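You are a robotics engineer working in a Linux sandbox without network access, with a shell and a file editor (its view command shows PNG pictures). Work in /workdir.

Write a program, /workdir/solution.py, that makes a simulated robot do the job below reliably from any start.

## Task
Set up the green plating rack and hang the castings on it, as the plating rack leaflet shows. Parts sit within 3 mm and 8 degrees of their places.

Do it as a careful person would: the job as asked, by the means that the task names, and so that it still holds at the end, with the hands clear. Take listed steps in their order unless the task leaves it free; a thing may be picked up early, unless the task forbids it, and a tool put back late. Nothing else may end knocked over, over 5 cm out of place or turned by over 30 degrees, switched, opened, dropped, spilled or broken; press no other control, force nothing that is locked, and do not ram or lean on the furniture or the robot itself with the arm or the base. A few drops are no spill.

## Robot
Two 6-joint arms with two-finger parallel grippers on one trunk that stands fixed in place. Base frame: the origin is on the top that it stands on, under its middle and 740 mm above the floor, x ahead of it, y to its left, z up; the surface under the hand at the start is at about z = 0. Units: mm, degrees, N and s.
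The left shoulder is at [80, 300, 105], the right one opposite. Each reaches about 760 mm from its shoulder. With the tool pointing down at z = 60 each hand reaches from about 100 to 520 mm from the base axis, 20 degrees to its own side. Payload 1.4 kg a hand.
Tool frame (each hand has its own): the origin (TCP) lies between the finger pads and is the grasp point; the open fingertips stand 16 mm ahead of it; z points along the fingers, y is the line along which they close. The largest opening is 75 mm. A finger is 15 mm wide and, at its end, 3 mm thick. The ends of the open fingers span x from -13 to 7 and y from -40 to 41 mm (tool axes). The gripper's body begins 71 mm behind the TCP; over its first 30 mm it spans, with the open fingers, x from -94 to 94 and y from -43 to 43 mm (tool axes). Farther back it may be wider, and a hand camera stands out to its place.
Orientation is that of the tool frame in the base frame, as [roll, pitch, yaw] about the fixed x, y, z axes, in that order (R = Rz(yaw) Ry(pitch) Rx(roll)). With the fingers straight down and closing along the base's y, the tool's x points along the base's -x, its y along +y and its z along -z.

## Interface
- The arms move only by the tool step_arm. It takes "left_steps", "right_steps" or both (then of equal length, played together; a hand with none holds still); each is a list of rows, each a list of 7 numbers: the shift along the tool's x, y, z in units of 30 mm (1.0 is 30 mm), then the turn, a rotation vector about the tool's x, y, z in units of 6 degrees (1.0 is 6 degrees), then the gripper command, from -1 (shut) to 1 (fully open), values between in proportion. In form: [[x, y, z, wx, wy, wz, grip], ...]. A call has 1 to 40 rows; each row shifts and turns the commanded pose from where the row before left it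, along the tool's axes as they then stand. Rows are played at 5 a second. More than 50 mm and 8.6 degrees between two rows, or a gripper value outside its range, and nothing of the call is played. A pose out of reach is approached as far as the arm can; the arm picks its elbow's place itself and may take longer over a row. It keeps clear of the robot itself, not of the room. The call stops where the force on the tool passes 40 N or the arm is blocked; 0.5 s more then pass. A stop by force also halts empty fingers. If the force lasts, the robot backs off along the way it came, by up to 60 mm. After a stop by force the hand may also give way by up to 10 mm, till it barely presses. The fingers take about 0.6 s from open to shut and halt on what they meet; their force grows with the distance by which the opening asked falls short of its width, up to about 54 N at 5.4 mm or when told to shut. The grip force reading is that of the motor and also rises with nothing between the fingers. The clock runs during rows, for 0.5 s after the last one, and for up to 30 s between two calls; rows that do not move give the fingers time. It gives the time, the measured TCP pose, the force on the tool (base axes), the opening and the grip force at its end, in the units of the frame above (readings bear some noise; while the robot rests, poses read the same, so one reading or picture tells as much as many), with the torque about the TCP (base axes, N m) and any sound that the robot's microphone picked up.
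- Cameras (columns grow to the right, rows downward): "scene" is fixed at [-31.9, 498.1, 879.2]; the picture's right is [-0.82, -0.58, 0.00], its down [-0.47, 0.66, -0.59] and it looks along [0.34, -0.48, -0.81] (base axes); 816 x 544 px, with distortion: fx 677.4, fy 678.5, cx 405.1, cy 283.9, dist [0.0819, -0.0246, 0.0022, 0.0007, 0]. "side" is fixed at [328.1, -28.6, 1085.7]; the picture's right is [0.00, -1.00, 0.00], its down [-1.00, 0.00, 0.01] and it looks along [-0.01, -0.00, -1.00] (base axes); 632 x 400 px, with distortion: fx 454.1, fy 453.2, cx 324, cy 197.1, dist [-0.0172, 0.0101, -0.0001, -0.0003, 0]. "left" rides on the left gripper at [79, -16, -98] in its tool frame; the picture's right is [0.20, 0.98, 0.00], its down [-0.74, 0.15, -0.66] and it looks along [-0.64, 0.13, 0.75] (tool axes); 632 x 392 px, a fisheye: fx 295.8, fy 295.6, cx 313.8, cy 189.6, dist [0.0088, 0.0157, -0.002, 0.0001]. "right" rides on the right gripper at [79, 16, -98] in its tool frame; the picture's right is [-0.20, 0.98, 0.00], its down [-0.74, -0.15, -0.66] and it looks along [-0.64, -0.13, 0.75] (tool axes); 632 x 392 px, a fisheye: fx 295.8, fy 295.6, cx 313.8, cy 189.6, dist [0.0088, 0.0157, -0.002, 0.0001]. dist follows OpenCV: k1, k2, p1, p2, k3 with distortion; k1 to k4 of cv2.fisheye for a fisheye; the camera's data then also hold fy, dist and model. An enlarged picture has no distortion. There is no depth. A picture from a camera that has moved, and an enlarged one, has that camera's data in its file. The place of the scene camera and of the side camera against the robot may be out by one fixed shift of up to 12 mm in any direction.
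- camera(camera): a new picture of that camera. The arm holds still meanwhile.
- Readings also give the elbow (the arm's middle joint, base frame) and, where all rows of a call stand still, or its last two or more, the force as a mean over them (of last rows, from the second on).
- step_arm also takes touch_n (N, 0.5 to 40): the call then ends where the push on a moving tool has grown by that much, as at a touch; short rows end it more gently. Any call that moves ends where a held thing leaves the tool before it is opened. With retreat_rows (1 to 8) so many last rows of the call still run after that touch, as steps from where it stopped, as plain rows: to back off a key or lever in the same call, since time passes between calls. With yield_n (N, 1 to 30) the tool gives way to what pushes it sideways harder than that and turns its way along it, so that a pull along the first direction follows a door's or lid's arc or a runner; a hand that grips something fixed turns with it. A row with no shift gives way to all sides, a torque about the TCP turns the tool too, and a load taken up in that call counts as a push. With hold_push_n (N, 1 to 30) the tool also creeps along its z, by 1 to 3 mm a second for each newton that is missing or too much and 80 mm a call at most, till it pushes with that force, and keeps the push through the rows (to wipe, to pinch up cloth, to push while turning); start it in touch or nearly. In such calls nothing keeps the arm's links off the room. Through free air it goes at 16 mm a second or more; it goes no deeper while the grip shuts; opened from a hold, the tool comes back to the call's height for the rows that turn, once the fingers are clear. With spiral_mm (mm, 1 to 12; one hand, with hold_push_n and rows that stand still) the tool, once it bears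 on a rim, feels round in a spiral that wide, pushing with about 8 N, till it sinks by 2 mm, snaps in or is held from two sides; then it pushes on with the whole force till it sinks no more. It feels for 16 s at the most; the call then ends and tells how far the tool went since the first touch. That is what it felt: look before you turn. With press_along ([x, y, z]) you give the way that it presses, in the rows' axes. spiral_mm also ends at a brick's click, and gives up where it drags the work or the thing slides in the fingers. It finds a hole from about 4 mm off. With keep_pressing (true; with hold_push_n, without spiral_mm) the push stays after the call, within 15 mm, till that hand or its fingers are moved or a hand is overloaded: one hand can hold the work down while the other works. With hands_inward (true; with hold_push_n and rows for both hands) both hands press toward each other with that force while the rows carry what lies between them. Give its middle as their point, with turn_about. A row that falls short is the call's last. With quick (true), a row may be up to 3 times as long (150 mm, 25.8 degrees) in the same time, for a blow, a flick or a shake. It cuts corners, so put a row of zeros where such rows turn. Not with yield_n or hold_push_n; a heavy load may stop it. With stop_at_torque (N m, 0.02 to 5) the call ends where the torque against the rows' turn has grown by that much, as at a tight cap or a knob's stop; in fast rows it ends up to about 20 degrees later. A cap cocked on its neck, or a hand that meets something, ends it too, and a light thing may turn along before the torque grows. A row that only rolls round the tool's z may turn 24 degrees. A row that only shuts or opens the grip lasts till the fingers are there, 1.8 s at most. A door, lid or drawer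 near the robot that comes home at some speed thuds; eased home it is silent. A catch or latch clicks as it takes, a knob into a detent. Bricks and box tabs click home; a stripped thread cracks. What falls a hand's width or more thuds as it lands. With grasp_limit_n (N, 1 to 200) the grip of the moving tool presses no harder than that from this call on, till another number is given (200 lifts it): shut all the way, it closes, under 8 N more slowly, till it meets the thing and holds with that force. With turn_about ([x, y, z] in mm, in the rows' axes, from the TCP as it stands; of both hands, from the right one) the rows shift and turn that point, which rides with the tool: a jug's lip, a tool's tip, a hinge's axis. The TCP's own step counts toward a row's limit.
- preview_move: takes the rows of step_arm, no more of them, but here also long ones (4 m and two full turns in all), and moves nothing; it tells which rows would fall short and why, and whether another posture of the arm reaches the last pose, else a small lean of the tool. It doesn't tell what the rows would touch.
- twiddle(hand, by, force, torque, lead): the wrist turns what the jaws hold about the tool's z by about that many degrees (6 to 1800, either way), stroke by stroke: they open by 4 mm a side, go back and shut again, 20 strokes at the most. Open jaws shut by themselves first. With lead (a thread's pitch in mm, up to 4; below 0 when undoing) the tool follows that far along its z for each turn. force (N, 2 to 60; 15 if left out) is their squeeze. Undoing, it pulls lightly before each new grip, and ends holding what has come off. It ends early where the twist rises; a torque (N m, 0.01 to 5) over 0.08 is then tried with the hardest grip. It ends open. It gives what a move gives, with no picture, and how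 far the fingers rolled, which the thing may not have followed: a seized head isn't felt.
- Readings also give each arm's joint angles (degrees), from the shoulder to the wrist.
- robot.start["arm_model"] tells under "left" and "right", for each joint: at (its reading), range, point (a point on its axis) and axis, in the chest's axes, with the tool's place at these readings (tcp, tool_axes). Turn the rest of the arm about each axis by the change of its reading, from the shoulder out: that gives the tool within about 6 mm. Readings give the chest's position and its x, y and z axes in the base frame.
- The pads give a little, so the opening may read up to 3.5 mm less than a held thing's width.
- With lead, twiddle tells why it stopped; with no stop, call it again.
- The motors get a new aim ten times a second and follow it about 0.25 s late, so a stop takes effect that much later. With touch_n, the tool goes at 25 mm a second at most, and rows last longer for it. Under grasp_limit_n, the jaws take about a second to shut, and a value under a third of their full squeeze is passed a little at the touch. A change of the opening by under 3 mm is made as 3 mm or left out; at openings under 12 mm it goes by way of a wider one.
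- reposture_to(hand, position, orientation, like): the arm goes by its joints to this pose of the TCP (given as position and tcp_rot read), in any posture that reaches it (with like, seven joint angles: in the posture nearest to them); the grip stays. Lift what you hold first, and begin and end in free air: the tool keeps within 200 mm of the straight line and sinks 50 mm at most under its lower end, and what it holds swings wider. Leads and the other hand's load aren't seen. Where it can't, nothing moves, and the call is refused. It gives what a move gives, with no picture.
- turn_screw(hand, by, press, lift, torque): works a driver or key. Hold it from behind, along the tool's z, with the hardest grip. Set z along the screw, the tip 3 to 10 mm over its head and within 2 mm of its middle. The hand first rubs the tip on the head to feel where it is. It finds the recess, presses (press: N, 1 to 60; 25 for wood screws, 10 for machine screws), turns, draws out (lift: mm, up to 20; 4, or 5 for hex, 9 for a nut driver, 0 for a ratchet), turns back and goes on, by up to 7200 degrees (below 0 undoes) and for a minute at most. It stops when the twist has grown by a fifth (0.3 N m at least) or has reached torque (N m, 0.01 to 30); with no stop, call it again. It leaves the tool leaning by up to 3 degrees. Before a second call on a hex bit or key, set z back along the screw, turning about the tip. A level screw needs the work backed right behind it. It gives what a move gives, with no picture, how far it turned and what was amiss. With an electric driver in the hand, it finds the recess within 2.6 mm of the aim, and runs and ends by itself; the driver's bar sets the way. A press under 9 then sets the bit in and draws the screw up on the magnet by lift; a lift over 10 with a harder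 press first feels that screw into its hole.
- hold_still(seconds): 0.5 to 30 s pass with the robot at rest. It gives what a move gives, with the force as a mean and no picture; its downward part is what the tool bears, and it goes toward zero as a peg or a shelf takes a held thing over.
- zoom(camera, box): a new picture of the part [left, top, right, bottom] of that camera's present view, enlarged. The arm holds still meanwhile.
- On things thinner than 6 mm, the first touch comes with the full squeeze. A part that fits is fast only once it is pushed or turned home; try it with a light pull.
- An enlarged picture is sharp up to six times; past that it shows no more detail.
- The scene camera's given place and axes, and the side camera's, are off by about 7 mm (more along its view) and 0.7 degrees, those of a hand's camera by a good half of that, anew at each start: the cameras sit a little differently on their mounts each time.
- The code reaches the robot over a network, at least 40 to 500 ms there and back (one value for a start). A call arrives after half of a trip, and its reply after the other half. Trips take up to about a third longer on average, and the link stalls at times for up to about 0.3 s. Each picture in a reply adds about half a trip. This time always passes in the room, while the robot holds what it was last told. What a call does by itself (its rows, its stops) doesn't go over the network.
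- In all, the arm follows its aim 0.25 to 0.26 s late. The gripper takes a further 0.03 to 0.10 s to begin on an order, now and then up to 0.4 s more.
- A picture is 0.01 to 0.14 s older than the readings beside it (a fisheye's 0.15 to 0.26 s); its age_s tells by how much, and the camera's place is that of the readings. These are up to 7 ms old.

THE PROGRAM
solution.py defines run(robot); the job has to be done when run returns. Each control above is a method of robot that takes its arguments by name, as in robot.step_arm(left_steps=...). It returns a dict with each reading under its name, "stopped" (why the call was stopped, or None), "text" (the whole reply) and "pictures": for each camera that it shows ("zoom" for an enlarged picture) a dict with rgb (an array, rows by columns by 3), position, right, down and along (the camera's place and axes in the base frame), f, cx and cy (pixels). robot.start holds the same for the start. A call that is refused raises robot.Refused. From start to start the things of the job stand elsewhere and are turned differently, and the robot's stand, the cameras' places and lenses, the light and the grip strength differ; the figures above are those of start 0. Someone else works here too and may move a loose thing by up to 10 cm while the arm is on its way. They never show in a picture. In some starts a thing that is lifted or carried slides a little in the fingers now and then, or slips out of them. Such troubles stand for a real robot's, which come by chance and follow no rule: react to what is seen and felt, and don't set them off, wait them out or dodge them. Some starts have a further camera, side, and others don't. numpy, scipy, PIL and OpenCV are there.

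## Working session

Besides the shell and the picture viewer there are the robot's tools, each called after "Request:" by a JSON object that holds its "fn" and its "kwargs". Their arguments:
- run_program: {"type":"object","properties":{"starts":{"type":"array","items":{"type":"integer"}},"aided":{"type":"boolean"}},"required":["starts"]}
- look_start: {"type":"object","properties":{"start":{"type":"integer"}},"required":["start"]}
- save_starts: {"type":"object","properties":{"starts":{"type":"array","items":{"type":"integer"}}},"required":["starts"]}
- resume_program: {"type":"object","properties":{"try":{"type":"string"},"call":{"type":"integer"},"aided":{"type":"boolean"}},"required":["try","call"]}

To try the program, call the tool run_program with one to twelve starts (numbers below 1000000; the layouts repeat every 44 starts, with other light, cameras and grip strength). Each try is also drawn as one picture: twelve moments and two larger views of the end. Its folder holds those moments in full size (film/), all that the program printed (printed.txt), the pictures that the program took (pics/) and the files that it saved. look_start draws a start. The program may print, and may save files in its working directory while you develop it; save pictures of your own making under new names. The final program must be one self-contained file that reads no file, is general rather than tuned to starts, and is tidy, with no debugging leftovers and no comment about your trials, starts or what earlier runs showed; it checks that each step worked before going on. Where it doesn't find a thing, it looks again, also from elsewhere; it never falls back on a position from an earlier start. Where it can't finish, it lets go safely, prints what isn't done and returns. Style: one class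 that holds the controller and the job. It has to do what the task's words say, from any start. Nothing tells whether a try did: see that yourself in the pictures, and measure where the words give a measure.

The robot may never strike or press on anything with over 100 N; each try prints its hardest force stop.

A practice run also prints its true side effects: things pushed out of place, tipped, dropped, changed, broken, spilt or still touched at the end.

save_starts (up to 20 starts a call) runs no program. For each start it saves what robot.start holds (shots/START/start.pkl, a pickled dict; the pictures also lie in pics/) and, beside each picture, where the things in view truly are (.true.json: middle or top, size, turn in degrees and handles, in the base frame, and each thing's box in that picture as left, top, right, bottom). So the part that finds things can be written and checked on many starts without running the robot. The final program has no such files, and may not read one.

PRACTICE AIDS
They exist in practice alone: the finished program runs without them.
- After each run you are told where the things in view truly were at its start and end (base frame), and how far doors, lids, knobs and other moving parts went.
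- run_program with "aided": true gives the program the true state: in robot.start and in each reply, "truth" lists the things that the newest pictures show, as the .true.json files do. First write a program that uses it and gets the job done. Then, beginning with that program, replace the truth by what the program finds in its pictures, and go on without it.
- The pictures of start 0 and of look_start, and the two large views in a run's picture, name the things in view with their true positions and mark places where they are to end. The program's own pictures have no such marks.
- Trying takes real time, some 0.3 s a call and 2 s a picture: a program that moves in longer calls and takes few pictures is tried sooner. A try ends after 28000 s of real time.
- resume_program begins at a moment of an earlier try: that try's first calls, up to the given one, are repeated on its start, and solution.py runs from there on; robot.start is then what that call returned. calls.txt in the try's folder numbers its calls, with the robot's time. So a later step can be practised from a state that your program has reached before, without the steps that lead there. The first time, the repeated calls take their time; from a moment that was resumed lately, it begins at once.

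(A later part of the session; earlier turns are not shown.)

```bash
cd /workdir && cp old/final_083.py solution.py && cat > g7.py <<'E'
import glob,pickle,sys,numpy as np
src=''.join(open(f'src/p{i}.py').read() for i in range(6));exec(src)
np.set_printoptions(suppress=True,linewidth=200,precision=0)
for s in (27,71):
    d=pickle.load(open(f'runs/084_start{s}/dbg.pkl','rb'))
    for m in d['mv']:
        if m[0]=='drive' and m[7]==4. and not m[8] and len(m[4])>=4:
            _,n,q0,a0,path,aim,q,_,_=m;side=1 if n=='left' else -1
            P=lambda q:chain(side,q)[-1]
            if norm((P(path[-1])-P(q0))[:3,3])>50: print(s,n,P(q0)[:3,3],'want',(P(path[-1])-P(q0))[:3,3],'got',(P(q)-P(q0))[:3,3],'q',q,'lag',np.array2string(aim-q,precision=1))
E
python3 g7.py; grep -n -A7 "DRAG left" runs/084_start27/log.txt | grep grip | head -20 | awk '{print $NF}' | tr '\n' ' '; sed -n 601,609p runs/084_start27/log.txt; sed -n 510,524p runs/084_start27/log.txt
```

```text
27 right [339. -72.  62.] want [-61.  24.   0.] got [-52.  15.  -0.] q [ 65. -11. 149. -10.  44.  30.] lag [ 2.   0.2 -1.2  1.  -0.9 -0.1]
27 left [327. 158.  54.] want [60. 24.  1.] got [33.  2. -7.] q [-12. -12. 152. -14.  32.  20.] lag [ 2.6  2.  -2.9 -2.1 -5.3 -2.9]
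27 left [303. -43.  58.] want [-13.  64.  -1.] got [-33.  44.  -1.] q [-57.  -9. 151. -22.  -7.  -3.] lag [ 2.5 -1.6  0.9  0.3 -4.7 -1.3]
27 left [357. 194.  55.] want [61. 25. -0.] got [37.  3. -8.] q [ -2.  -5. 146. -11.  40.  27.] lag [ 2.1  1.5 -2.8 -2.  -5.3 -3.7]
27 left [383. 204.  56.] want [64.  1. -1.] got [51. -5. -7.] q [ -6.  -0. 142. -18.  26.  16.] lag [ 0.4  1.5 -2.4 -0.3 -2.3 -0.9]
27 left [422. 203.  55.] want [-12.  63.   0.] got [-20.  26.  -1.] q [ -2. -11. 152. -19.  24.  15.] lag [ 3.8 -1.4  0.7  0.7 -6.3 -2.5]
27 left [400. 224.  56.] want [11. 63. -1.] got [ 0. 19. -1.] q [  3. -10. 151. -18.  32.  19.] lag [ 4.2  0.5 -2.   1.  -7.7 -3.2]
27 left [400. 237.  55.] want [ 50. -39.   0.] got [ 53. -13.  -5.] q [ -4.   1. 140. -18.  21.  16.] lag [-2.5  1.2 -1.8  0.4  5.   1. ]
27 left [293.  84.  53.] want [-11.  63.   3.] got [-15.  57.   0.] q [-10. -18. 151.  14.  55.  51.] lag [ 1.5 -0.1 -1.9  2.1 -0.2  0.3]
27 left [457. 251.  54.] want [-50.  39.   0.] got [-47.  32.   0.] q [ 10.  -9. 149. -16.  32.  21.] lag [ 1.3 -1.8  0.7  0.9 -1.4 -0.8]
27 left [413. 278.  55.] want [ 48. -39.   0.] got [ 47. -19.  -4.] q [  8.   7. 131.  -5.  42.  33.] lag [-2.6  1.4 -2.2  1.2  2.4  0.7]
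27 left [453. 267.  55.] want [ 31. -54.   0.] got [ 38. -24.  -3.] q [  5.  14. 121.   0.  44.  37.] lag [-3.6  1.1 -1.1  0.9  3.4  0.8]
27 left [485. 254.  55.] want [ 11. -62.   0.] got [ 22. -21.  -3.] q [  4.  18. 114.   5.  44.  40.] lag [-4.4  1.4 -0.7 -0.3  5.2  0.5]
27 left [304. 159.  56.] want [-32.  55.  -1.] got [-24.  56.   1.] q [  9. -28. 154.  25.  57.  57.] lag [ 0.7 -0.3 -1.   3.7  0.9  2.6]
27 left [280. 211.  55.] want [ -9. -61.   0.] got [ -5. -51.  -6.] q [-16. -36. 163.   3.  34.  26.] lag [-1.2 -0.5  0.6 -1.5  2.3 -1.2]
71 left [343. -67.  59.] want [-60.  23.   0.] got [-52.  21.  -0.] q [-72.  11. 126.  -2. -49. -35.] lag [-1.6 -2.   1.   1.3  0.4 -0.3]
71 left [294. -46.  61.] want [10. 63. -1.] got [-15.  21.  -2.] q [-71.   5. 130.   1. -45. -37.] lag [ 4.1 -1.7  2.4  1.9 -7.  -3.6]
71 right [269. -31.  61.] want [33. 55.  3.] got [42. 13. -5.] q [ 67.   7. 130.   5.  56.  45.] lag [ 1.6  2.1 -3.5 -4.5 -5.2 -6.2]
71 left [339. 193.  55.] want [50. 43.  0.] got [24.  6. -7.] q [ -7. -17. 157. -16.  27.  16.] lag [ 3.4  1.6 -2.6 -2.5 -8.9 -4.3]
71 left [352. 203.  56.] want [-12.  62.  -1.] got [-17.  35.  -1.] q [ -4. -35. 165. -10.  17.  10.] lag [ 2.8 -0.9  0.7  1.2 -5.6 -2.2]
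71 left [335. 234.  56.] want [ 61. -21.  -1.] got [62.  3. -6.] q [ -4. -13. 154. -19.  17.  12.] lag [-1.7  1.1 -2.3 -0.4  4.5  1.5]
71 left [385. 244.  55.] want [-60.  21.   1.] got [-59.  12.   1.] q [-18. -39. 166.  -7. -17.  -8.] lag [ 0.2 -1.   0.6  2.3 -2.7 -1.9]
71 left [329. 254.  58.] want [ 48. -40.  -2.] got [54.  1. -5.] q [ -7. -19. 158. -19.   2.   4.] lag [-3.4  1.1 -1.8 -0.9 10.1  3.8]
71 left [371. 261.  56.] want [32. 56. -0.] got [15. 17. -3.] q [ 11. -14. 153. -14.  35.  21.] lag [ 2.9  2.1 -2.3 -2.4 -8.2 -4. ]
71 left [381. 277.  55.] want [ 50. -41.   0.] got [52. -7. -5.] q [  1.  -5. 147. -19.  17.  13.] lag [-3.1  1.2 -1.8  0.6  6.9  1.9]
71 left [424. 276.  55.] want [ 11. -61.  -0.] got [ 16. -10.  -5.] q [ -2.  -4. 146. -20.  10.  10.] lag [-4.6  1.6 -1.5 -2.2  8.4  1.8]
71 left [431. 273.  54.] want [-33.  55.  -0.] got [-33.  26.  -1.] q [ 13. -12. 153. -17.  31.  19.] lag [ 3.1 -1.6  0.7  1.3 -5.  -2.1]
71 right [281. 111.  64.] want [ 12. -64.   1.] got [ -3. -42.   1.] q [ 69.   6. 134. -19.  29.  18.] lag [-2.2 -2.4  1.3  1.5  3.8  2. ]
71 left [360. 273.  56.] want [ 49. -39.  -1.] got [51. -1. -5.] q [ -5. -12. 153. -21.   1.   4.] lag [-3.   1.  -1.7 -1.2  9.3  3.2]
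71 left [398. 278.  54.] want [-49.  41.   1.] got [-47.  22.   0.] q [  6. -31. 164. -13.  13.   8.] lag [ 2.4 -1.4  0.8  2.1 -4.2 -2.4]
71 left [353. 297.  54.] want [-32. -54.   0.] got [-30. -12.   1.] q [-15. -41. 167.  -5. -21.  -8.] lag [-3.6 -0.3  0.6  0.4  9.8  2.9]
71 right [273.  74.  65.] want [ 34. -55.   0.] got [ 17. -40.  -1.] q [ 49.  -0. 143. -25. -17.  -9.] lag [-2.5 -2.   0.8  1.8  2.7  0.9]
71 left [304. 258.  57.] want [-58. -24.   5.] got [-54. -21.   5.] q [-60. -25. 151.  49. -65. -82.] lag [-1.2  0.3 -1.8  2.6  0.6 -2.2]
71 right [279.  21.  64.] want [ 52. -43.   0.] got [ 21. -20.  -1.] q [ 45.  -5. 147. -24. -17.  -8.] lag [-3.6  0.7 -1.3  0.6  6.2  2.2]
71 right [243. 217.  67.] want [ 11. -64.  -0.] got [-24. -37.   1.] q [ 79.  20. 116. -16.  26.  17.] lag [-3.5 -2.4  1.6  1.3  5.1  1.9]
71 right [214. 183.  66.] want [ 32. -55.   0.] got [ -8. -24.   1.] q [ 82.  18. 117. -10.  34.  24.] lag [-4.2 -2.2  1.8  1.3  6.3  2.8]
71 right [202. 161.  66.] want [63.  1.  1.] got [12.  7. -3.] q [ 80.  21. 111.  -4.  33.  24.] lag [-5.2  3.5 -1.9 -4.3  5.  -0.1]
71 right [208. 167.  64.] want [47. 43.  3.] got [30. 39. -5.] q [82. 35. 90.  9. 48. 36.] lag [-2.5  1.5 -1.9 -1.5  0.  -1.2]
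71 left [297.  -1.  60.] want [ 59. -24.   2.] got [ 31. -19.  -1.] q [-67.  30.  92.  53. -59. -79.] lag [ 2.8  3.1 -2.7 -4.7 -4.1  2.7]
71 right [221. 171.  67.] want [ 48. -40.  -0.] got [ 4. -5.  1.] q [ 79.  20. 115. -10.  33.  23.] lag [-4.6 -2.2  1.8  1.4  6.8  2.9]
71 right [220. 167.  65.] want [47. 43.  2.] got [30. 39. -5.] q [80. 35. 91.  7. 46. 34.] lag [-2.4  1.8 -2.4 -0.7 -0.1 -0.8]
71 right [309.  -4.  65.] want [ 52. -43.   1.] got [ 15. -15.  -2.] q [ 40.  -5. 146. -23. -18.  -8.] lag [-4.2  1.1 -1.5 -0.3  7.6  2.5]
71 right [318. -16.  66.] want [-33.  56.  -0.] got [-3.  7. -1.] q [ 60.  -2. 143. -19.  31.  15.] lag [  3.8   3.1  -2.6  -2.6 -10.7  -3.9]
7.8 7.8 ] 7.8 31.7 7.6 7.6 ] 7.6 ] 7.8 ] 7.8 7.8 ] 7.8 ] 7.8 ] 7.8 [394 990s/793] DRAG left [  69.17 -106.61   60.58] from [372.29  63.44 154.69] to [397.71  43.14] 138.7766914661817
[395 1003s/794] travel left
[397 1014s/802]   fit#356 sight_rack green v198left sc 0.96 n451 [ 0.31  0.49 -1.86 -0.05 -0.31  0.06]
[397 1014s/802]   rack [372.36  62.89 154.72] trim [-0.69  0.18 -0.45  0.05 -0.22 -0.09]
[399 1020s/805]   grip 0 7.8 
[400 1024s/809] !! RACK MOVED [370.0, 66.0, 108.0] 65.0 0
[400 1024s/809]   text step_arm ['stopped in row 13 (left hand): the force on the tool passed its limit at 40 N (the readings are from after the stop); the commanded pose is now the measured one']
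[402 1026s/811]   grip 32.0 31.7 
[402 1026s/811] PRINT the left arm stopped: stopped in row 13 (left hand): the force on the tool passed its limit at 40 N (the readings are from after the stop); the commanded pose is now the measured one 
[340 840s/672] DRAG left [  69.17 -109.39   60.58] from [379.28  34.03 170.55] to [403.65  47.79] 153.74225329679695
[340 840s/672] travel right
[342 856s/675] travel left
[345 871s/682]   fit#293 sight_rack green v169left sc 0.97 n540 [-0.85 -2.08 -1.47  0.   -0.23  1.  ]
[345 871s/682]   rack [379.89  34.79 171.16] trim [-0.32 -0.55 -0.32  0.23 -0.11  0.21]
[347 877s/685]   grip 0 7.8 
[348 886s/694] !! RACK MOVED [388.0, 43.0, 108.0] 77.0 0
[348 886s/694]   ease F [-20.0, -1.7, 5.5]
[350 894s/702]   grip 32.0 32.0 TRUE [ 0.3  0.4 -0.1  0.   0. ]
[352 897s/704]   fit#294 sight_rack green v170left sc 0.20 n460 [-29.89  10.29  -0.47  -0.01  -0.07  -6.02]
[352 897s/704]   fit#295 sight_rack green v170left sc 0.20 n446 [-18.99   8.81  -0.31   0.1   -0.09  -6.45]
[352 897s/704]   fit#296 sight_rack green v170left sc 0.20 n457 [-27.21   9.88  -0.65   0.03  -0.1   -6.03]
[352 897s/705]   fit#297 sight_rack green v170left sc 0.19 n559 [ 548.5 -178.3    5.1  -37.3]
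[352 897s/705]   fit#298 sight_rack green v170left sc 0.22 n524 [-18.33   1.64   5.12   0.46  -0.66  -1.24]
[352 897s/705] PRINT the left hand does not see the rack where it was 
```

```bash
cd /workdir && cat ed.py | head -30; cp old/src_083/p4.py src/p4.py && cat > e1.py <<'E'
from ed import rep, span
rep('''def averted(rack, side):
    """By how many degrees the rack's front is turned away from the shoulder on this side."""
    x, y, _ = apply(inv(rack), np.multiply(JOINTS[0][0], [1, side, 0]))
    return abs(np.degrees(np.arctan2(y, -x)))
''','''def under_shoulder(side):
    return np.multiply(JOINTS[0][0], [1, side, 0])


def averted(rack):
    """By how many degrees the rack's front is turned away from the shoulder that it faces best."""
    x, y, _ = apply(inv(rack), [under_shoulder(1), under_shoulder(-1)]).T
    return abs(np.degrees(np.arctan2(y, -x))).min()
''')
rep('toward = rack[:2, 3] - np.multiply(JOINTS[0][0][:2], [1, arm.side])','toward = rack[:3, 3] - under_shoulder(arm.side)')
s=open('src/p5.py').read()
a=s.index('    def best_stroke(');b=s.index('    # ------------------------------------------------------------ a bar that has fallen')
s=s[:a]+'''    def best_stroke(self, post, poses):
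        """The best arm and grasp for dragging the rack through these poses by a post; the soft joints can only pull."""
        riders, options, racks = [self.rack, *self.seated('bar')], [], poses[[0, 0, -1, -1]]
        start, end = apply(poses[0], post), apply(poses[-1], post)
        pulling = [arm for arm in self.arms if unit(end - start) @ unit(under_shoulder(arm.side) - start) > .55]
        for arm, grasp in itertools.product(pulling, POST_GRASPS[post]):
            tools = racks @ grasp.pose @ [frame(z=-back * STRAIGHT_IN[0]) for back in (1, 0, 0, 1)]
            path = angles_for(arm.side, tools) - self.errors[arm.part][:6]
            if leeway(path).min() > 8:
                options.append(Bag(arm=arm, grasp=grasp, way=inv(poses[0]) @ poses[1:], stops=zip(racks, tools, path),
                                   cost=grasp.cost + norm(path[:, 4:] / [40, 120], axis=1).max()))

        def has_room(arm, rack, tool, q):
            balls = self.body_balls(arm, q, tool, POST_OPENING)
            return (self.body_gap(arm, q) > arm.body_room and self.gap(balls, MAST, riders) > 6
                    and all(gap_to(SHAPES[rider.kind], rack @ inv(self.rack.pose) @ rider.pose, balls, 6.) > 3
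                            for rider in riders))

        return next((option for option in sorted(options, key=lambda option: option.cost)
                     if all(has_room(option.arm, *stop) for stop in option.stops)), None)

    def first_stroke(self, margin=20.):
        """The first of some strokes that bring the rack, clear of everything, to face a shoulder."""
        corners = CORNERS[[0, 2, 6, 4, 0]] * PLATE * [1, 1, 0]
        rim = np.linspace(corners[:-1], corners[1:], 24).reshape(-1, 3)

        def room_around(rack):
            balls = np.c_[apply(rack, rim)[:, :2], np.full((len(rim), 2), [8, margin])]
            return self.gaps(balls, np.vstack([MAST, FEET]) + [0, 0, 0, 90], [self.rack, *self.seated('bar')], 0.)

        needed, visited = room_around(self.rack.pose) - 1, set()
        nodes = [Bag(poses=[self.rack.pose], post=None, strokes=[], cost=0.)]
        while nodes and len(visited) < 200:
            nodes.sort(key=lambda node: -node.cost)
            node = nodes.pop()
            rack = node.poses[-1]
            cell = (*np.round(rack[:2, 3] / 15), round(heading(rack) / 7))
            if cell in visited:
                continue
            strokes = node.strokes + [self.best_stroke(node.post, node.poses)] if node.post else []
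            if not all(strokes):
                continue
            if strokes and averted(rack) < FACING:
                return strokes[0]
            visited.add(cell)
            for post, direction in itertools.product(POST_GRASPS, range(0, 360, 10)):
                poses = dragged(rack, post, direction)
                left = averted(poses[-1])
                if left < averted(rack) and all((room_around(pose) >= needed).all() for pose in poses[:0:-1]):
                    nodes.append(Bag(poses=poses, post=post, strokes=strokes,
                                     cost=len(strokes) + left / 12 + norm(poses[-1][:2, 3] - [400, 0]) / 100))
        return self.first_stroke(margin - 6) if margin > 8 else None

    def pull(self, arm, poses):
        """Follows tool poses against a load, the command keeping ahead by what that takes; ends where it sticks."""
        for pose in [*poses, poses[-1]]:
            steps = np.outer(np.r_[np.linspace(0, 1, 7)[1:], 1], self.solve(arm, pose) - arm.q)
            self.play_rows(arm, list(np.clip(arm.aim + steps, LOWEST, HIGHEST)))
            if norm((self.tool_pose(arm) - pose)[:3, 3]) > 26:
                break
        self.ease(arm)

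    def drag(self, arm, grasp, way):
        """Takes hold of a post, drags the rack along a way given in its own frame, and finds where it then stands."""
        self.make_way(arm, self.rack.pose @ grasp.pose)
        self.get_in_step(arm, afresh=True)
        self.travel(arm, self.solve(arm, self.rack.pose @ grasp.pose @ frame(z=-STRAIGHT_IN[0])), POST_OPENING)
        planned, arm.way_out, arm.width = self.rack.pose, [self.tool_pose(arm)], grasp.width
        self.sight_rack(arm)
        if abs(twist(inv(planned) @ self.rack.pose)).max() > 8:
            raise Setback('the rack is not where it was')
        self.glide(arm, [self.rack.pose @ grasp.pose @ frame(z=-back) for back in STRAIGHT_IN[1:]])
        hold = inv(self.rack.pose) @ self.tool_pose(arm)
        try:
            self.set_grip(arm, 0)
            if not self.holds_well(arm):
                raise Setback('the fingers missed the post')
            self.pull(arm, frame(z=1) @ self.rack.pose @ way @ hold)
        finally:
            self.move_rack_to(self.tool_pose(arm) @ inv(hold))
            self.doubt_rack(8, 5)
            arm.way_out = [self.tool_pose(arm) @ frame(z=-STRAIGHT_IN[0])]
            self.set_grip(arm, POST_OPENING)
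        self.back_out(arm)
        self.sight_rack(arm)

    def turn_rack(self):
        """Drags the rack round until it faces an arm, as far as there is room for that."""
        for _ in range(ATTEMPTS):
            self.survey()
            if averted(self.rack.pose) < FACING or not (stroke := self.first_stroke()):
                return
            if not self.attempt(self.drag, stroke.arm, stroke.grasp, stroke.way):
                self.recover()

'''+s[b:]
open('src/p5.py','w').write(s)
rep('''                if PARTS[step] == 'bar':  # they are off the table now, and nothing hangs on them yet
''','''                if PARTS[step] == 'bar' and averted(self.rack.pose) > FACING_AWAY:
''')
rep('POST_OPENING = 32.\n','POST_OPENING = 32.\nFACING, FACING_AWAY = 40., 75.  # degrees off a shoulder at which all of the prongs can be reached, and none\n')
E
python3 e1.py; sed -i 's/first_stroke(-1)/first_stroke()/; s/,-1)/)/g' g3.py; timeout 300 python3 g3.py
python3 - <<'E'
import json,glob,numpy as np
src=''.join(open(f'/workdir/src/p{i}.py').read() for i in range(6));exec(src)
o=[]
for s in range(44):
    d=json.load(open(f'/workdir/shots/{s}/pics/000_scene.true.json'));L=d if isinstance(d,list) else d.get('things',d)
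    t=[t for t in L if 'frame' in t['name']]
    if t: o.append((round(averted(frame(*t[0]['centre'][:2],rz=t[0]['yaw']+90))),s))
print(sorted(o)[-12:])
E
```

```text
import glob
def rep(a,b,n=1):
    hit=[f for f in glob.glob('/workdir/src/*') if a in open(f).read()]
    assert len(hit)==1,(len(hit),a[:70]);s=open(hit[0]).read();assert n==0 or s.count(a)==n,(s.count(a),a[:70]);open(hit[0],'w').write(s.replace(a,b))
def span(a,z,b):
    hit=[f for f in glob.glob('/workdir/src/p*') if a in open(f).read()];assert len(hit)==1,(len(hit),a[:70])
    s=open(hit[0]).read();assert s.count(a)==1,a;i=s.index(a);j=s.index(z,i+1) if z else len(s);open(hit[0],'w').write(s[:i]+b+s[j:])
left [ 69.2 106.6  60.6] [-0.9  0.2 -0.5] [402.8  73.2 166.5] 119 2.9
left [ 69.2 109.4  60.6] [-0.9 -0.2 -0.5] [420.5 115.8 153.9] 105 2.3
left [ 67.8 111.8  60.6] [-0.6 -0.6 -0.5] [444.6 153.  140.6] 91 1.9
left [ 69.4 108.   60.6] [-0.9  0.  -0.5] [451.9 181.9 124.2] 73 1.3
left [ 68.6 110.7  60.6] [-0.8 -0.4 -0.5] [437.8 209.1 107.8] 54 0.3
left [ 68.6 110.7  60.6] [-0.8 -0.4 -0.5] [406.2 241.9  94.5] 37 0.1
[(38, 22), (38, 33), (39, 10), (39, 17), (39, 24), (39, 30), (40, 31), (41, 26), (42, 2), (46, 12), (46, 19), (137, 27)]
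```

```bash
cd /workdir && sed -i 's/for x,y,f in .*/for x,y,f in [(406,242,-85.5),(438,209,-72),(420,225,-80),(400,190,-85),(380,250,-100)]:/' g2.py && timeout 300 python3 g2.py
```

```text
[408.1  37.6   0. ] -178.22671142758998
406 242 -85.5 13/5 8/6 9/8 9/10 12/4 8/4 8/6 10/11 12/3 13/9 7/3 8/5 7/10 3/- 10
438 209 -72 14/7 29/6 31/13 31/15 14/8 10/5 15/11 -/13 13/7 -/- -/7 -/11 1/4 3/- 12
420 225 -80 13/5 9/7 9/8 9/13 12/5 8/4 9/6 14/12 12/6 -/12 9/4 33/8 1/8 3/- 11
400 190 -85 13/3 9/5 9/6 9/8 12/4 8/2 9/4 10/9 12/6 36/7 8/4 29/6 1/7 3/- 11
380 250 -100 12/5 8/6 5/6 5/8 12/4 7/3 7/4 8/6 13/3 9/3 6/2 6/2 4/10 7/- 8
```

```bash
cd /workdir && python3 - <<'E'
s=open('t13.py').read().split('def main')[0]+'''def _pr(s,arm,aims,**k):
    PlatingRackJob.play_rows(s,arm,aims,**k)
    if sys._getframe(1).f_code.co_name=='pull': L('   pull',s.tool_pose(arm)[:3,3].round(),D.last[arm.name+'_force'])
Dbg.play_rows=_pr
def main(j):
    j.run()
'''
open('t14.py','w').write(s)
E
./mk.sh final; python3 chk.py; ./mk.sh t14.py
```

```text
2820 solution.py
undefined set() unused set()
{'setback'} unused {'_'}
2963 solution.py
```

Request:
{"fn": "run_program", "kwargs": {"starts": [27,71,115,159], "aided": true}}

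```text
start 27: the program ran to its end; ended at 1423 s after 699 calls; force stops 0; side effects: none; picture: runs/085_start27/film.png
truly, at the start (base frame, mm): plating rack frame middle [404.0, 41.0, 108.0], turned 92.0 degrees; pronged bar middle [300.0, 217.0, 9.0], turned 2.0 degrees; pronged bar middle [303.0, 276.0, 9.0], turned -1.0 degrees; pronged bar middle [432.0, 355.0, 9.0], turned 2.0 degrees; cast ring middle [236.0, -54.0, 12.0], turned 134.0 degrees; cast ring middle [473.0, -137.0, 12.0], turned -180.0 degrees; cast ring middle [440.0, -305.0, 12.0], turned 119.0 degrees; cast ring middle [265.0, -95.0, 12.0], turned 122.0 degrees; cast medium hoop middle [300.0, -206.0, 20.0], turned -90.0 degrees; cast medium hoop middle [340.0, -206.0, 20.0], turned -90.0 degrees; cast medium hoop middle [380.0, -205.0, 20.0], turned -90.0 degrees; cast medium hoop middle [420.0, -205.0, 20.0], turned -90.0 degrees; cast large hoop middle [300.0, -150.0, 23.0], turned -90.0 degrees; cast large hoop middle [340.0, -150.0, 23.0], turned -90.0 degrees; cast large hoop middle [380.0, -149.0, 23.0], turned -90.0 degrees; cast large hoop middle [420.0, -149.0, 23.0], turned -90.0 degrees
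truly, at the end (base frame, mm): plating rack frame middle [404.0, 41.0, 108.0], turned 92.0 degrees; pronged bar middle [475.0, 44.0, 71.0], turned 92.0 degrees; pronged bar middle [385.0, 39.0, 171.0], turned 92.0 degrees; pronged bar middle [430.0, 41.0, 121.0], turned 92.0 degrees; cast ring middle [236.0, -54.0, 12.0], turned 134.0 degrees; cast ring middle [473.0, -137.0, 12.0], turned -180.0 degrees; cast ring middle [440.0, -305.0, 12.0], turned 119.0 degrees; cast ring middle [265.0, -95.0, 12.0], turned 122.0 degrees; cast medium hoop middle [300.0, -206.0, 20.0], turned -90.0 degrees; cast medium hoop middle [340.0, -206.0, 20.0], turned -90.0 degrees; cast medium hoop middle [380.0, -205.0, 20.0], turned -90.0 degrees; cast medium hoop middle [420.0, -205.0, 20.0], turned -90.0 degrees; cast large hoop middle [300.0, -150.0, 23.0], turned -90.0 degrees; cast large hoop middle [340.0, -150.0, 23.0], turned -90.0 degrees; cast large hoop middle [380.0, -149.0, 23.0], turned -90.0 degrees; cast large hoop middle [420.0, -149.0, 23.0], turned -90.0 degrees
                                              ^^^^^^^^^^^^^^^^^^^^^^^^
KeyError: 'enough'

b1.3/1 b0.6/0 b1.1/1 r- r- r- r- m- m- m- m- l- l- l- l- h- h-

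start 71: the program ran to its end; ended at 1167 s after 543 calls; force stops 0; side effects: none; picture: runs/085_start71/film.png
truly, at the start (base frame, mm): plating rack frame middle [404.0, 41.0, 108.0], turned 92.0 degrees; pronged bar middle [300.0, 217.0, 9.0], turned 2.0 degrees; pronged bar middle [303.0, 276.0, 9.0], turned -1.0 degrees; pronged bar middle [432.0, 355.0, 9.0], turned 2.0 degrees; cast ring middle [236.0, -54.0, 12.0], turned 134.0 degrees; cast ring middle [473.0, -137.0, 12.0], turned -180.0 degrees; cast ring middle [440.0, -305.0, 12.0], turned 119.0 degrees; cast ring middle [265.0, -95.0, 12.0], turned 122.0 degrees; cast medium hoop middle [300.0, -206.0, 20.0], turned -90.0 degrees; cast medium hoop middle [340.0, -206.0, 20.0], turned -90.0 degrees; cast medium hoop middle [380.0, -205.0, 20.0], turned -90.0 degrees; cast medium hoop middle [420.0, -205.0, 20.0], turned -90.0 degrees; cast large hoop middle [300.0, -150.0, 23.0], turned -90.0 degrees; cast large hoop middle [340.0, -150.0, 23.0], turned -90.0 degrees; cast large hoop middle [380.0, -149.0, 23.0], turned -90.0 degrees; cast large hoop middle [420.0, -149.0, 23.0], turned -90.0 degrees
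truly, at the end (base frame, mm): plating rack frame middle [374.0, 57.0, 108.0], turned 79.0 degrees; pronged bar middle [356.0, 59.0, 171.0], turned 79.0 degrees; pronged bar middle [444.0, 44.0, 71.0], turned 79.0 degrees; pronged bar middle [399.0, 51.0, 121.0], turned 79.0 degrees; cast ring middle [342.0, -17.0, 155.0], turned 79.0 degrees; cast ring middle [473.0, -137.0, 12.0], turned -180.0 degrees; cast ring middle [440.0, -305.0, 12.0], turned 119.0 degrees; cast ring middle [351.0, 34.0, 155.0], turned 79.0 degrees; cast medium hoop middle [387.0, -26.0, 102.0], turned -101.0 degrees; cast medium hoop middle [340.0, -206.0, 20.0], turned -90.0 degrees; cast medium hoop middle [380.0, -205.0, 20.0], turned -90.0 degrees; cast medium hoop middle [420.0, -205.0, 20.0], turned -90.0 degrees; cast large hoop middle [300.0, -150.0, 23.0], turned -90.0 degrees; cast large hoop middle [340.0, -150.0, 23.0], turned -90.0 degrees; cast large hoop middle [380.0, -149.0, 23.0], turned -90.0 degrees; cast large hoop middle [420.0, -149.0, 23.0], turned -90.0 degrees
                                              ^^^^^^^^^^^^^^^^^^^^^^^^
KeyError: 'enough'

b0.6/1 b0.5/1 b0.8/1 r0.5/0 r0.9/0 r- r- m0.9/1 m- m- m- l- l- l- l- h- h-

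start 115: the program ran to its end; ended at 1012 s after 538 calls; force stops 0; side effects: none; picture: runs/085_start115/film.png
truly, at the start (base frame, mm): plating rack frame middle [404.0, 41.0, 108.0], turned 92.0 degrees; pronged bar middle [300.0, 217.0, 9.0], turned 2.0 degrees; pronged bar middle [303.0, 276.0, 9.0], turned -1.0 degrees; pronged bar middle [432.0, 355.0, 9.0], turned 2.0 degrees; cast ring middle [236.0, -54.0, 12.0], turned 134.0 degrees; cast ring middle [473.0, -137.0, 12.0], turned -180.0 degrees; cast ring middle [440.0, -305.0, 12.0], turned 119.0 degrees; cast ring middle [265.0, -95.0, 12.0], turned 122.0 degrees; cast medium hoop middle [300.0, -206.0, 20.0], turned -90.0 degrees; cast medium hoop middle [340.0, -206.0, 20.0], turned -90.0 degrees; cast medium hoop middle [380.0, -205.0, 20.0], turned -90.0 degrees; cast medium hoop middle [420.0, -205.0, 20.0], turned -90.0 degrees; cast large hoop middle [300.0, -150.0, 23.0], turned -90.0 degrees; cast large hoop middle [340.0, -150.0, 23.0], turned -90.0 degrees; cast large hoop middle [380.0, -149.0, 23.0], turned -90.0 degrees; cast large hoop middle [420.0, -149.0, 23.0], turned -90.0 degrees
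truly, at the end (base frame, mm): plating rack frame middle [376.0, 62.0, 108.0], turned 79.0 degrees; pronged bar middle [402.0, 57.0, 121.0], turned 79.0 degrees; pronged bar middle [446.0, 49.0, 71.0], turned 79.0 degrees; pronged bar middle [358.0, 65.0, 171.0], turned 79.0 degrees; cast ring middle [346.0, -12.0, 155.0], turned 79.0 degrees; cast ring middle [473.0, -137.0, 12.0], turned -180.0 degrees; cast ring middle [440.0, -305.0, 12.0], turned 119.0 degrees; cast ring middle [354.0, 39.0, 155.0], turned 79.0 degrees; cast medium hoop middle [389.0, -20.0, 102.0], turned -100.0 degrees; cast medium hoop middle [340.0, -206.0, 20.0], turned -90.0 degrees; cast medium hoop middle [380.0, -205.0, 20.0], turned -90.0 degrees; cast medium hoop middle [420.0, -205.0, 20.0], turned -90.0 degrees; cast large hoop middle [300.0, -150.0, 23.0], turned -90.0 degrees; cast large hoop middle [340.0, -150.0, 23.0], turned -90.0 degrees; cast large hoop middle [380.0, -149.0, 23.0], turned -90.0 degrees; cast large hoop middle [420.0, -149.0, 23.0], turned -90.0 degrees
                                              ^^^^^^^^^^^^^^^^^^^^^^^^
KeyError: 'enough'

b0.9/1 b0.2/1 b0.3/3 r1.2/1 r0.7/1 r- r- m1.2/1 m- m- m- l- l- l- l- h- h-

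start 159: the program ran to its end; ended at 788 s after 395 calls; force stops 0; side effects: none; picture: runs/085_start159/film.png
truly, at the start (base frame, mm): plating rack frame middle [404.0, 41.0, 108.0], turned 92.0 degrees; pronged bar middle [300.0, 217.0, 9.0], turned 2.0 degrees; pronged bar middle [303.0, 276.0, 9.0], turned -1.0 degrees; pronged bar middle [432.0, 355.0, 9.0], turned 2.0 degrees; cast ring middle [236.0, -54.0, 12.0], turned 134.0 degrees; cast ring middle [473.0, -137.0, 12.0], turned -180.0 degrees; cast ring middle [440.0, -305.0, 12.0], turned 119.0 degrees; cast ring middle [265.0, -95.0, 12.0], turned 122.0 degrees; cast medium hoop middle [300.0, -206.0, 20.0], turned -90.0 degrees; cast medium hoop middle [340.0, -206.0, 20.0], turned -90.0 degrees; cast medium hoop middle [380.0, -205.0, 20.0], turned -90.0 degrees; cast medium hoop middle [420.0, -205.0, 20.0], turned -90.0 degrees; cast large hoop middle [300.0, -150.0, 23.0], turned -90.0 degrees; cast large hoop middle [340.0, -150.0, 23.0], turned -90.0 degrees; cast large hoop middle [380.0, -149.0, 23.0], turned -90.0 degrees; cast large hoop middle [420.0, -149.0, 23.0], turned -90.0 degrees
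truly, at the end (base frame, mm): plating rack frame middle [404.0, 41.0, 108.0], turned 92.0 degrees; pronged bar middle [430.0, 41.0, 121.0], turned 92.0 degrees; pronged bar middle [385.0, 39.0, 171.0], turned 92.0 degrees; pronged bar middle [475.0, 43.0, 71.0], turned 92.0 degrees; cast ring middle [236.0, -54.0, 12.0], turned 134.0 degrees; cast ring middle [473.0, -137.0, 12.0], turned -180.0 degrees; cast ring middle [440.0, -305.0, 12.0], turned 119.0 degrees; cast ring middle [265.0, -95.0, 12.0], turned 122.0 degrees; cast medium hoop middle [300.0, -206.0, 20.0], turned -90.0 degrees; cast medium hoop middle [340.0, -206.0, 20.0], turned -90.0 degrees; cast medium hoop middle [380.0, -205.0, 20.0], turned -90.0 degrees; cast medium hoop middle [420.0, -205.0, 20.0], turned -90.0 degrees; cast large hoop middle [300.0, -150.0, 23.0], turned -90.0 degrees; cast large hoop middle [340.0, -150.0, 23.0], turned -90.0 degrees; cast large hoop middle [380.0, -149.0, 23.0], turned -90.0 degrees; cast large hoop middle [420.0, -149.0, 23.0], turned -90.0 degrees
                                              ^^^^^^^^^^^^^^^^^^^^^^^^
KeyError: 'enough'

b0.6/1 b0.8/0 b0.8/0 r- r- r- r- m- m- m- m- l- l- l- l- h- h-
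```

```bash
cd /workdir && cp old/final_083.py solution.py; for s in 27 71 115 159; do echo == $s; grep -n "DRAG\|pull\|PRINT\|first_stroke\|text" runs/085_start$s/log.txt | awk '/first_stroke/{f=1} f' | cut -c1-170 | head -18; done; cat > g8.py <<'E'
import glob,pickle,sys,numpy as np,types,time
src=''.join(open(f'src/p{i}.py').read() for i in range(6));exec(src)
np.set_printoptions(suppress=True,linewidth=200,precision=1)
def load(s):
    d=pickle.load(open(f'runs/085_start{s}/dbg.pkl','rb'))
    j=PlatingRackJob.__new__(PlatingRackJob);vars(j).update(d['st'])
    for a in j.arms: a.held=None;a.trim=np.eye(4)
    return j
if __name__=='__main__':
  ims=[]
  for s in (27,159,71,115):
    j=load(s)
    im=np.zeros(j.clutter_depth.shape+(3,),np.uint8)+60
    im[j.clutter_depth>0]=(0,0,255);im[(j.clutter_depth>0)&j.clutter_tall]=(0,255,255)
    im[(MAP_CELLS[...,:2]@j.walls[:,:2].T+j.walls[:,2]).max(-1,initial=-1)>0]//=2
    for t in j.things:
        p=apply(t.pose,SHAPES[t.kind].balls[:,:3]); im[map_cells(p)]=(0,255,0)
    ims.append(cv2.resize(im[::-1,::-1][:,60:330],None,fx=2,fy=2,interpolation=0))
    print(s,j.errors[-3:],[(t.kind,t.pose[:2,3].round()) for t in j.things if t.kind in('block','hook')],[a.body_room for a in j.arms])
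  cv2.imwrite('m.png',np.vstack([np.hstack(ims[:2]),np.hstack(ims[2:])]))
E
python3 g8.py
```

```text
== 27
469:[299 721s/520] first_stroke
470:[299 721s/527] first_stroke
471:[299 721s/538] first_stroke
521:[334 818s/634] PRINT no ring can be taken 
572:[368 872s/690] PRINT no ring can be taken 
619:[401 922s/741] PRINT no ring can be taken 
669:[435 982s/800] PRINT no ring can be taken 
716:[467 1036s/853] PRINT no ring can be taken 
765:[502 1094s/903] PRINT no ring can be taken 
813:[534 1148s/955] PRINT no ring can be taken 
859:[566 1205s/1012] PRINT no ring can be taken 
907:[600 1262s/1066] PRINT no ring can be taken 
955:[633 1320s/1120] PRINT no ring can be taken 
1003:[666 1371s/1170] PRINT no ring can be taken 
1050:[699 1422s/1217] PRINT no ring can be taken 
== 71
321:[215 512s/379] first_stroke
322:[215 512s/382] DRAG left [ 69.35 108.    60.58] from [ 409.69   38.79 -178.18] to [389.89  57.72] 165.0132004295548
327:[221 535s/391]    pull [342. -72.  61.] [7.6, -11.7, 2.3]
329:[222 537s/395]    pull [318. -57.  61.] [6.0, -10.7, -0.3]
331:[223 539s/398]    pull [301. -45.  60.] [3.2, -11.9, 0.7]
333:[224 541s/401]    pull [289. -34.  60.] [1.3, -13.2, -0.6]
334:[225 544s/403]    pull [290. -33.  60.] [-0.2, -13.0, 0.2]
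339:[229 553s/411] DRAGGED [378.82  54.9  168.43]
379:[254 601s/450] first_stroke
380:[254 601s/453] first_stroke
381:[254 601s/457] first_stroke
452:[298 764s/627] PRINT no clear way for the right arm 
584:[370 955s/827] PRINT no ring can be taken 
619:[382 955s/847] PRINT no ring can be taken 
652:[394 955s/861] PRINT no ring can be taken 
688:[406 955s/880] PRINT no ring can be taken 
723:[418 955s/898] PRINT no ring can be taken 
756:[430 955s/914] PRINT no ring can be taken 
== 115
315:[215 457s/342] first_stroke
316:[215 457s/348] DRAG left [ 69.35 108.    60.58] from [ 409.45   37.96 -178.29] to [404.19  73.55] 166.4713132007368
321:[222 492s/363]    pull [342. -73.  58.] [6.2, -10.4, -0.1]
323:[223 494s/366]    pull [318. -55.  58.] [3.3, -11.9, -0.8]
325:[224 496s/369]    pull [305. -42.  58.] [-1.6, -16.6, -0.9]
327:[225 498s/372]    pull [295. -30.  58.] [-5.1, -17.7, -1.3]
329:[226 500s/374]    pull [295. -29.  58.] [-9.5, -20.2, -0.1]
334:[231 514s/386] DRAGGED [380.33  59.55 168.56]
365:[246 529s/406] first_stroke
366:[246 529s/409] first_stroke
367:[246 529s/414] first_stroke
530:[347 812s/705] PRINT no ring can be taken 
566:[359 812s/724] PRINT no ring can be taken 
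600:[371 812s/740] PRINT no ring can be taken 
638:[384 812s/760] PRINT no ring can be taken 
674:[396 812s/778] PRINT no ring can be taken 
708:[408 812s/796] PRINT no ring can be taken 
822:[461 949s/911] PRINT no medium hoop can be taken 
== 159
334:[220 569s/416] first_stroke
335:[220 569s/434] first_stroke
336:[220 569s/460] first_stroke
371:[233 569s/526] PRINT no ring can be taken 
405:[246 569s/554] PRINT no ring can be taken 
442:[263 569s/575] PRINT no ring can be taken 
477:[276 569s/603] PRINT no ring can be taken 
511:[289 569s/625] PRINT no ring can be taken 
543:[302 569s/645] PRINT no ring can be taken 
578:[315 569s/669] PRINT no ring can be taken 
612:[328 569s/694] PRINT no ring can be taken 
644:[341 569s/714] PRINT no ring can be taken 
679:[354 569s/738] PRINT no ring can be taken 
713:[367 569s/761] PRINT no ring can be taken 
745:[380 569s/780] PRINT no ring can be taken 
783:[395 569s/811] PRINT no medium hoop can be taken 
27 [ 409.9   37.1 -178.4] [('hook', array([165., 150.])), ('hook', array([133.,  30.]))] [12.0, 12.0]
159 [ 412.5   37.  -178. ] [('block', array([230.,  38.])), ('hook', array([166., 150.])), ('hook', array([134.,  30.]))] [12.0, 12.0]
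71 [378.9  54.2 168.2] [('hook', array([166., 150.])), ('hook', array([134.,  30.])), ('block', array([229.,  39.]))] [12.0, 12.0]
115 [381.2  59.8 168.5] [('block', array([229.,  39.])), ('hook', array([165., 150.])), ('hook', array([133.,  30.]))] [12.0, 12.0]
```

View /workdir/m.png

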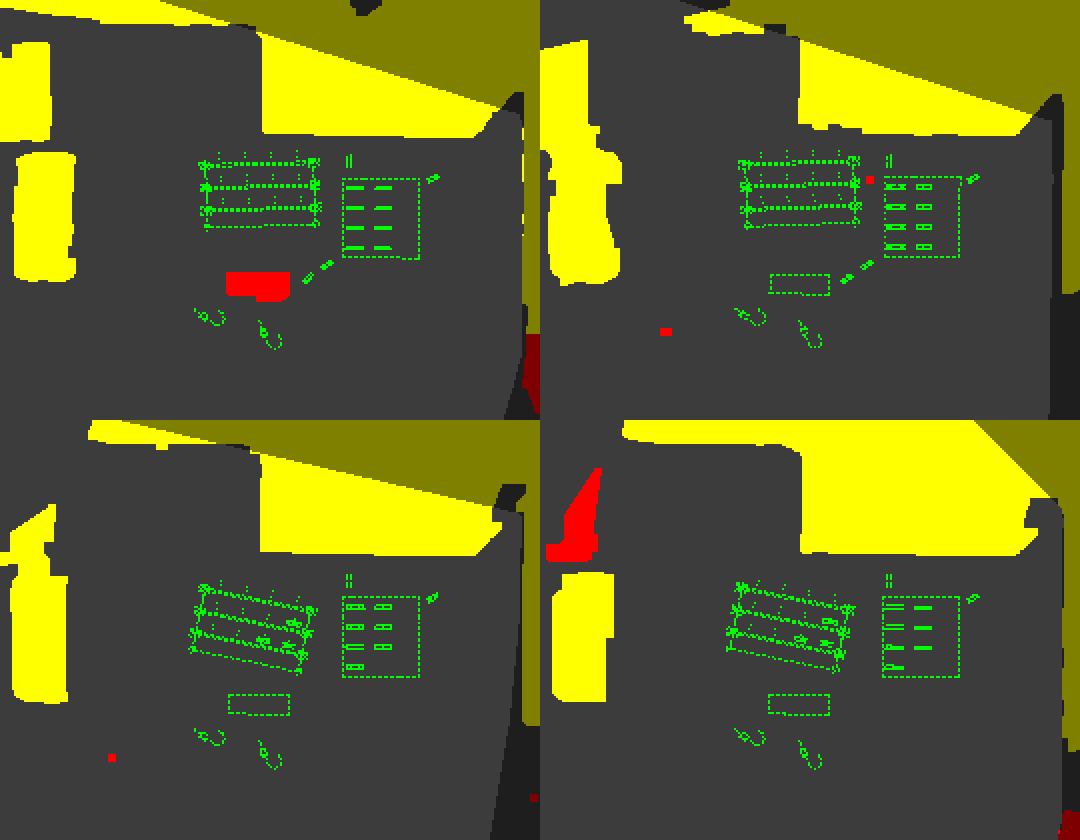

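```bash
cd /workdir && cat > e1.py <<'E'
from ed import rep, span
span('def dragged(','def under_shoulder','''def dragged(rack, post, direction):
    """The rack's poses during one stroke that drags it by a raised post; the far corner trails on the table."""
    poses, step = [rack], apply(frame(rz=direction), [16, 0, 0])
    for _ in range(4):
        pivot = apply(poses[-1], post)
        lever = 2 * (pivot - poses[-1][:3, 3])
        turn = np.degrees(np.cross(lever, step)[2] / (lever @ lever))
        poses.append(frame(*pivot + step, rz=turn) @ frame(*-pivot) @ poses[-1])
    return np.array(poses)


''')
rep('''through these poses by a post; the soft joints can only pull."""''','''through these poses by a post."""''')
rep('''        start, end = apply(poses[0], post), apply(poses[-1], post)
        pulling = [arm for arm in self.arms if unit(end - start) @ unit(under_shoulder(arm.side) - start) > .55]
        for arm, grasp in itertools.product(pulling, POST_GRASPS[post]):''','''        for arm, grasp in itertools.product(self.arms, POST_GRASPS[post]):''')
rep('''norm(poses[-1][:2, 3] - [400, 0]) / 100))''','''norm((poses[-1][:2, 3] - [390, 0]) / [30, 150])))''')
rep('range(0, 360, 10)):\n                poses = dragged','range(0, 360, 15)):\n                poses = dragged')
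E
python3 e1.py; cat > g9.py <<'E'
from g8 import *
for st in sys.argv[1:]:
  j=load(st);print('==',st)
  j.things=[t for t in j.things if not (t.seat and t.kind!='bar')]
  for k in range(12):
    t=time.time();s=j.first_stroke()
    if not s: print('none',time.time()-t);break
    p0=(j.rack.pose@s.grasp.pose)[:3,3];q=j.solve(s.arm,j.rack.pose@s.grasp.pose)
    j.move_rack_to(j.rack.pose@s.way[-1]);print(s.arm.name,np.sign(s.grasp.pose[1,3]),p0.round(),((j.rack.pose@s.grasp.pose)[:3,3]-p0).round(),q.round(),j.errors[-3:].round(),round(averted(j.rack.pose)),round(time.time()-t,1),flush=True)
    if averted(j.rack.pose)<40: break
E
(timeout 200 python3 g9.py 27 71 > o1.txt &  timeout 200 python3 g9.py 159 115 > o2.txt; wait); cat o1.txt o2.txt
```

```text
== 27
right 1.0 [344. -76.  61.] [-56.  33.   0.] [ 43. -11. 152. -24.   9.   5.] [380.  50. 167.] 120 4.8
left -1.0 [337. 171.  61.] [62. 18. -0.] [-33. -27. 160. -13. -19.  -9.] [411.  61. 153.] 107 4.3
right 1.0 [299.  -7.  61.] [-0. 65.  0.] [ 66.  -1. 140. -12.  41.  27.] [423.  99. 140.] 92 2.2
left 1.0 [301.  63.  61.] [ 1. 65.  0.] [-38. -17. 155. -18.  14.   9.] [429. 133. 125.] 76 2.2
left 1.0 [300. 126.  61.] [ 1. 65.  0.] [-34. -31. 163. -12.   4.   3.] [428. 165. 111.] 59 2.0
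left 1.0 [300. 190.  61.] [ 1. 65.  0.] [-12. -42. 165.  -2.  22.  14.] [419. 200.  97.] 42 0.9
left 1.0 [300. 254.  61.] [ 1. 65.  0.] [ 13. -41. 163.   9.  42.  31.] [405. 240.  84.] 27 0.1
== 71
left -1.0 [333. 174.  61.] [56. 33.  0.] [-34. -28. 162. -13. -20. -10.] [404.  80. 154.] 106 3.5
left 1.0 [296.  14.  61.] [ 1. 65.  0.] [-55.  -8. 150. -22. -14.  -6.] [417. 119. 142.] 92 3.3
left 1.0 [297.  79.  61.] [ 1. 65.  0.] [-36. -21. 158. -17.  14.   9.] [425. 153. 127.] 76 3.3
left 1.0 [297. 143.  61.] [-44.  46.   0.] [-20. -31. 162.  -7.  28.  18.] [380. 175. 117.] 61 3.2
left 1.0 [252. 188.  61.] [46. 46.  0.] [  1. -41. 161.  22.  52.  45.] [421. 195. 105.] 51 0.7
left 1.0 [296. 233.  61.] [ 1. 65.  0.] [  9. -38. 162.   9.  45.  33.] [409. 232.  91.] 35 0.2
== 159
right 1.0 [349. -77.  61.] [-46.  46.  -0.] [ 34. -11. 152. -23. -12.  -6.] [393.  64. 168.] 120 3.3
left -1.0 [348. 184.  61.] [56. 33.  0.] [-28. -26. 161. -15. -14.  -6.] [418.  90. 154.] 106 3.1
right 1.0 [308.  20.  61.] [-17.  63.   0.] [ 67.   4. 134. -11.  41.  27.] [415. 124. 140.] 90 2.9
left 1.0 [293.  88.  61.] [ 1. 65. -0.] [-34. -23. 159. -15.  19.  12.] [422. 158. 125.] 74 2.8
left -1.0 [468. 276.  61.] [ 17. -61.   0.] [ 10.   7. 132.  -7.  42.  31.] [419. 106. 116.] 67 2.8
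left 1.0 [291. 121.  61.] [-16.  63.   0.] [-29. -32. 163. -10.  18.  11.] [397. 140. 102.] 50 0.2
left -1.0 [486. 230.  61.] [ 18. -61.   0.] [  7.  19. 112.  17.  55.  53.] [396. 102.  89.] 39 0.1
== 115
left -1.0 [335. 179.  61.] [56. 33.  0.] [-32. -28. 161. -12. -19.  -9.] [407.  85. 155.] 106 2.6
left 1.0 [298.  19.  61.] [ 1. 65. -0.] [-55.  -9. 150. -21. -13.  -6.] [420. 125. 142.] 92 2.3
left 1.0 [299.  84.  61.] [-15.  62.   0.] [-35. -21. 158. -16.  15.   9.] [411. 156. 127.] 75 2.2
left -1.0 [454. 275.  61.] [ 33. -55.   0.] [ 10.   3. 136.  -9.  40.  28.] [419. 113. 115.] 66 2.2
left 1.0 [291. 129.  61.] [ 1. 65. -0.] [-27. -33. 163.  -9.  20.  12.] [412. 146. 101.] 49 0.4
left 1.0 [291. 193.  61.] [ 1. 65.  0.] [ -4. -39. 163.   4.  38.  26.] [399. 184.  88.] 33 0.1
```

```bash
cd /workdir && cat > e1.py <<'E'
from ed import rep, span
span('    def pull(','    def drag(','')
span('    def ease(','    def set_grip','''    def haul(self, arm, poses):
        """Follows tool poses against a load, aiming ahead by what the joints give under it; ends where it sticks."""
        force = np.zeros(3)
        for pose in poses:
            q = self.solve(arm, pose)
            rows = jacobian(chain(arm.side, q), pose[:3, 3])[:3]
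            for _ in range(6):
                aim = np.clip(q + GIVE * (force @ rows), LOWEST, HIGHEST)
                self.play_rows(arm, list(np.linspace(arm.aim, aim, 6)[1:]))
                miss = (pose - self.tool_pose(arm))[:3, 3]
                force += .9 * np.linalg.solve(rows * GIVE @ rows.T + .5 * np.eye(3), miss)
                if norm(force) > 20 or not self.holds_well(arm):
                    return
                if norm(miss) < 6:
                    break

''')
rep('        self.ease(arm)\n','        self.drive(arm, [arm.q + self.errors[arm.part][12:18] * arm.play], 3., free=False)  # eases the pressure\n')
rep('''REACH = np.array([7., 7, 6, 4, 4, 2.5])  # mm for a degree of each joint
''','''REACH = np.array([7., 7, 6, 4, 4, 2.5])  # mm for a degree of each joint
GIVE = np.array([.04, .04, .04, .32, .32, .32])  # degrees under a newton, for each such mm
''')
rep('''        hold = inv(self.rack.pose) @ self.tool_pose(arm)
        try:''','''        start = self.tool_pose(arm)
        hold = inv(self.rack.pose) @ start
        try:''')
rep('''            self.pull(arm, frame(z=1) @ self.rack.pose @ way @ hold)
''','''            self.haul(arm, frame(z=10) @ self.rack.pose @ way @ hold)
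            end = self.tool_pose(arm)
            self.glide(arm, [frame(z=(start - end)[2, 3]) @ end], 6., free=False)
''')
rep('way=inv(poses[0]) @ poses[1:], stops','way=inv(poses[0]) @ poses, stops')
rep('"""Takes hold of a post, drags the rack along a way given in its own frame, and finds where it then stands."""','"""Raises a post a little, drags the rack along a way given in its own frame, and finds where it then stands."""')
E
python3 e1.py; grep -n -A4 "def holds_well" src/p5.py; sed -i "s/=='pull'/=='haul'/" t14.py; python3 - <<'E'
s=open('/workdir/t14.py').read().replace('def main(j)','''def _tr(s):
    PlatingRackJob.turn_rack(s)
    if averted(s.rack.pose)>56: raise KeyError('not turned')
Dbg.turn_rack=_tr;MAXBAD=9
def main(j)''')
open('/workdir/t14.py','w').write(s)
E
./mk.sh final; python3 chk.py; ./mk.sh t14.py
```

```text
175:    def holds_well(arm):
176-        return -3.5 < arm.opening - arm.width < 2
177-
178-    def sight_held(self, arm, view=None, margin=.12):
179-        """Measures how the part lies between the fingers, unless the rack hides it; it may have tipped there."""
2825 solution.py
undefined set() unused set()
{'setback'} unused {'_'}
2972 solution.py
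```

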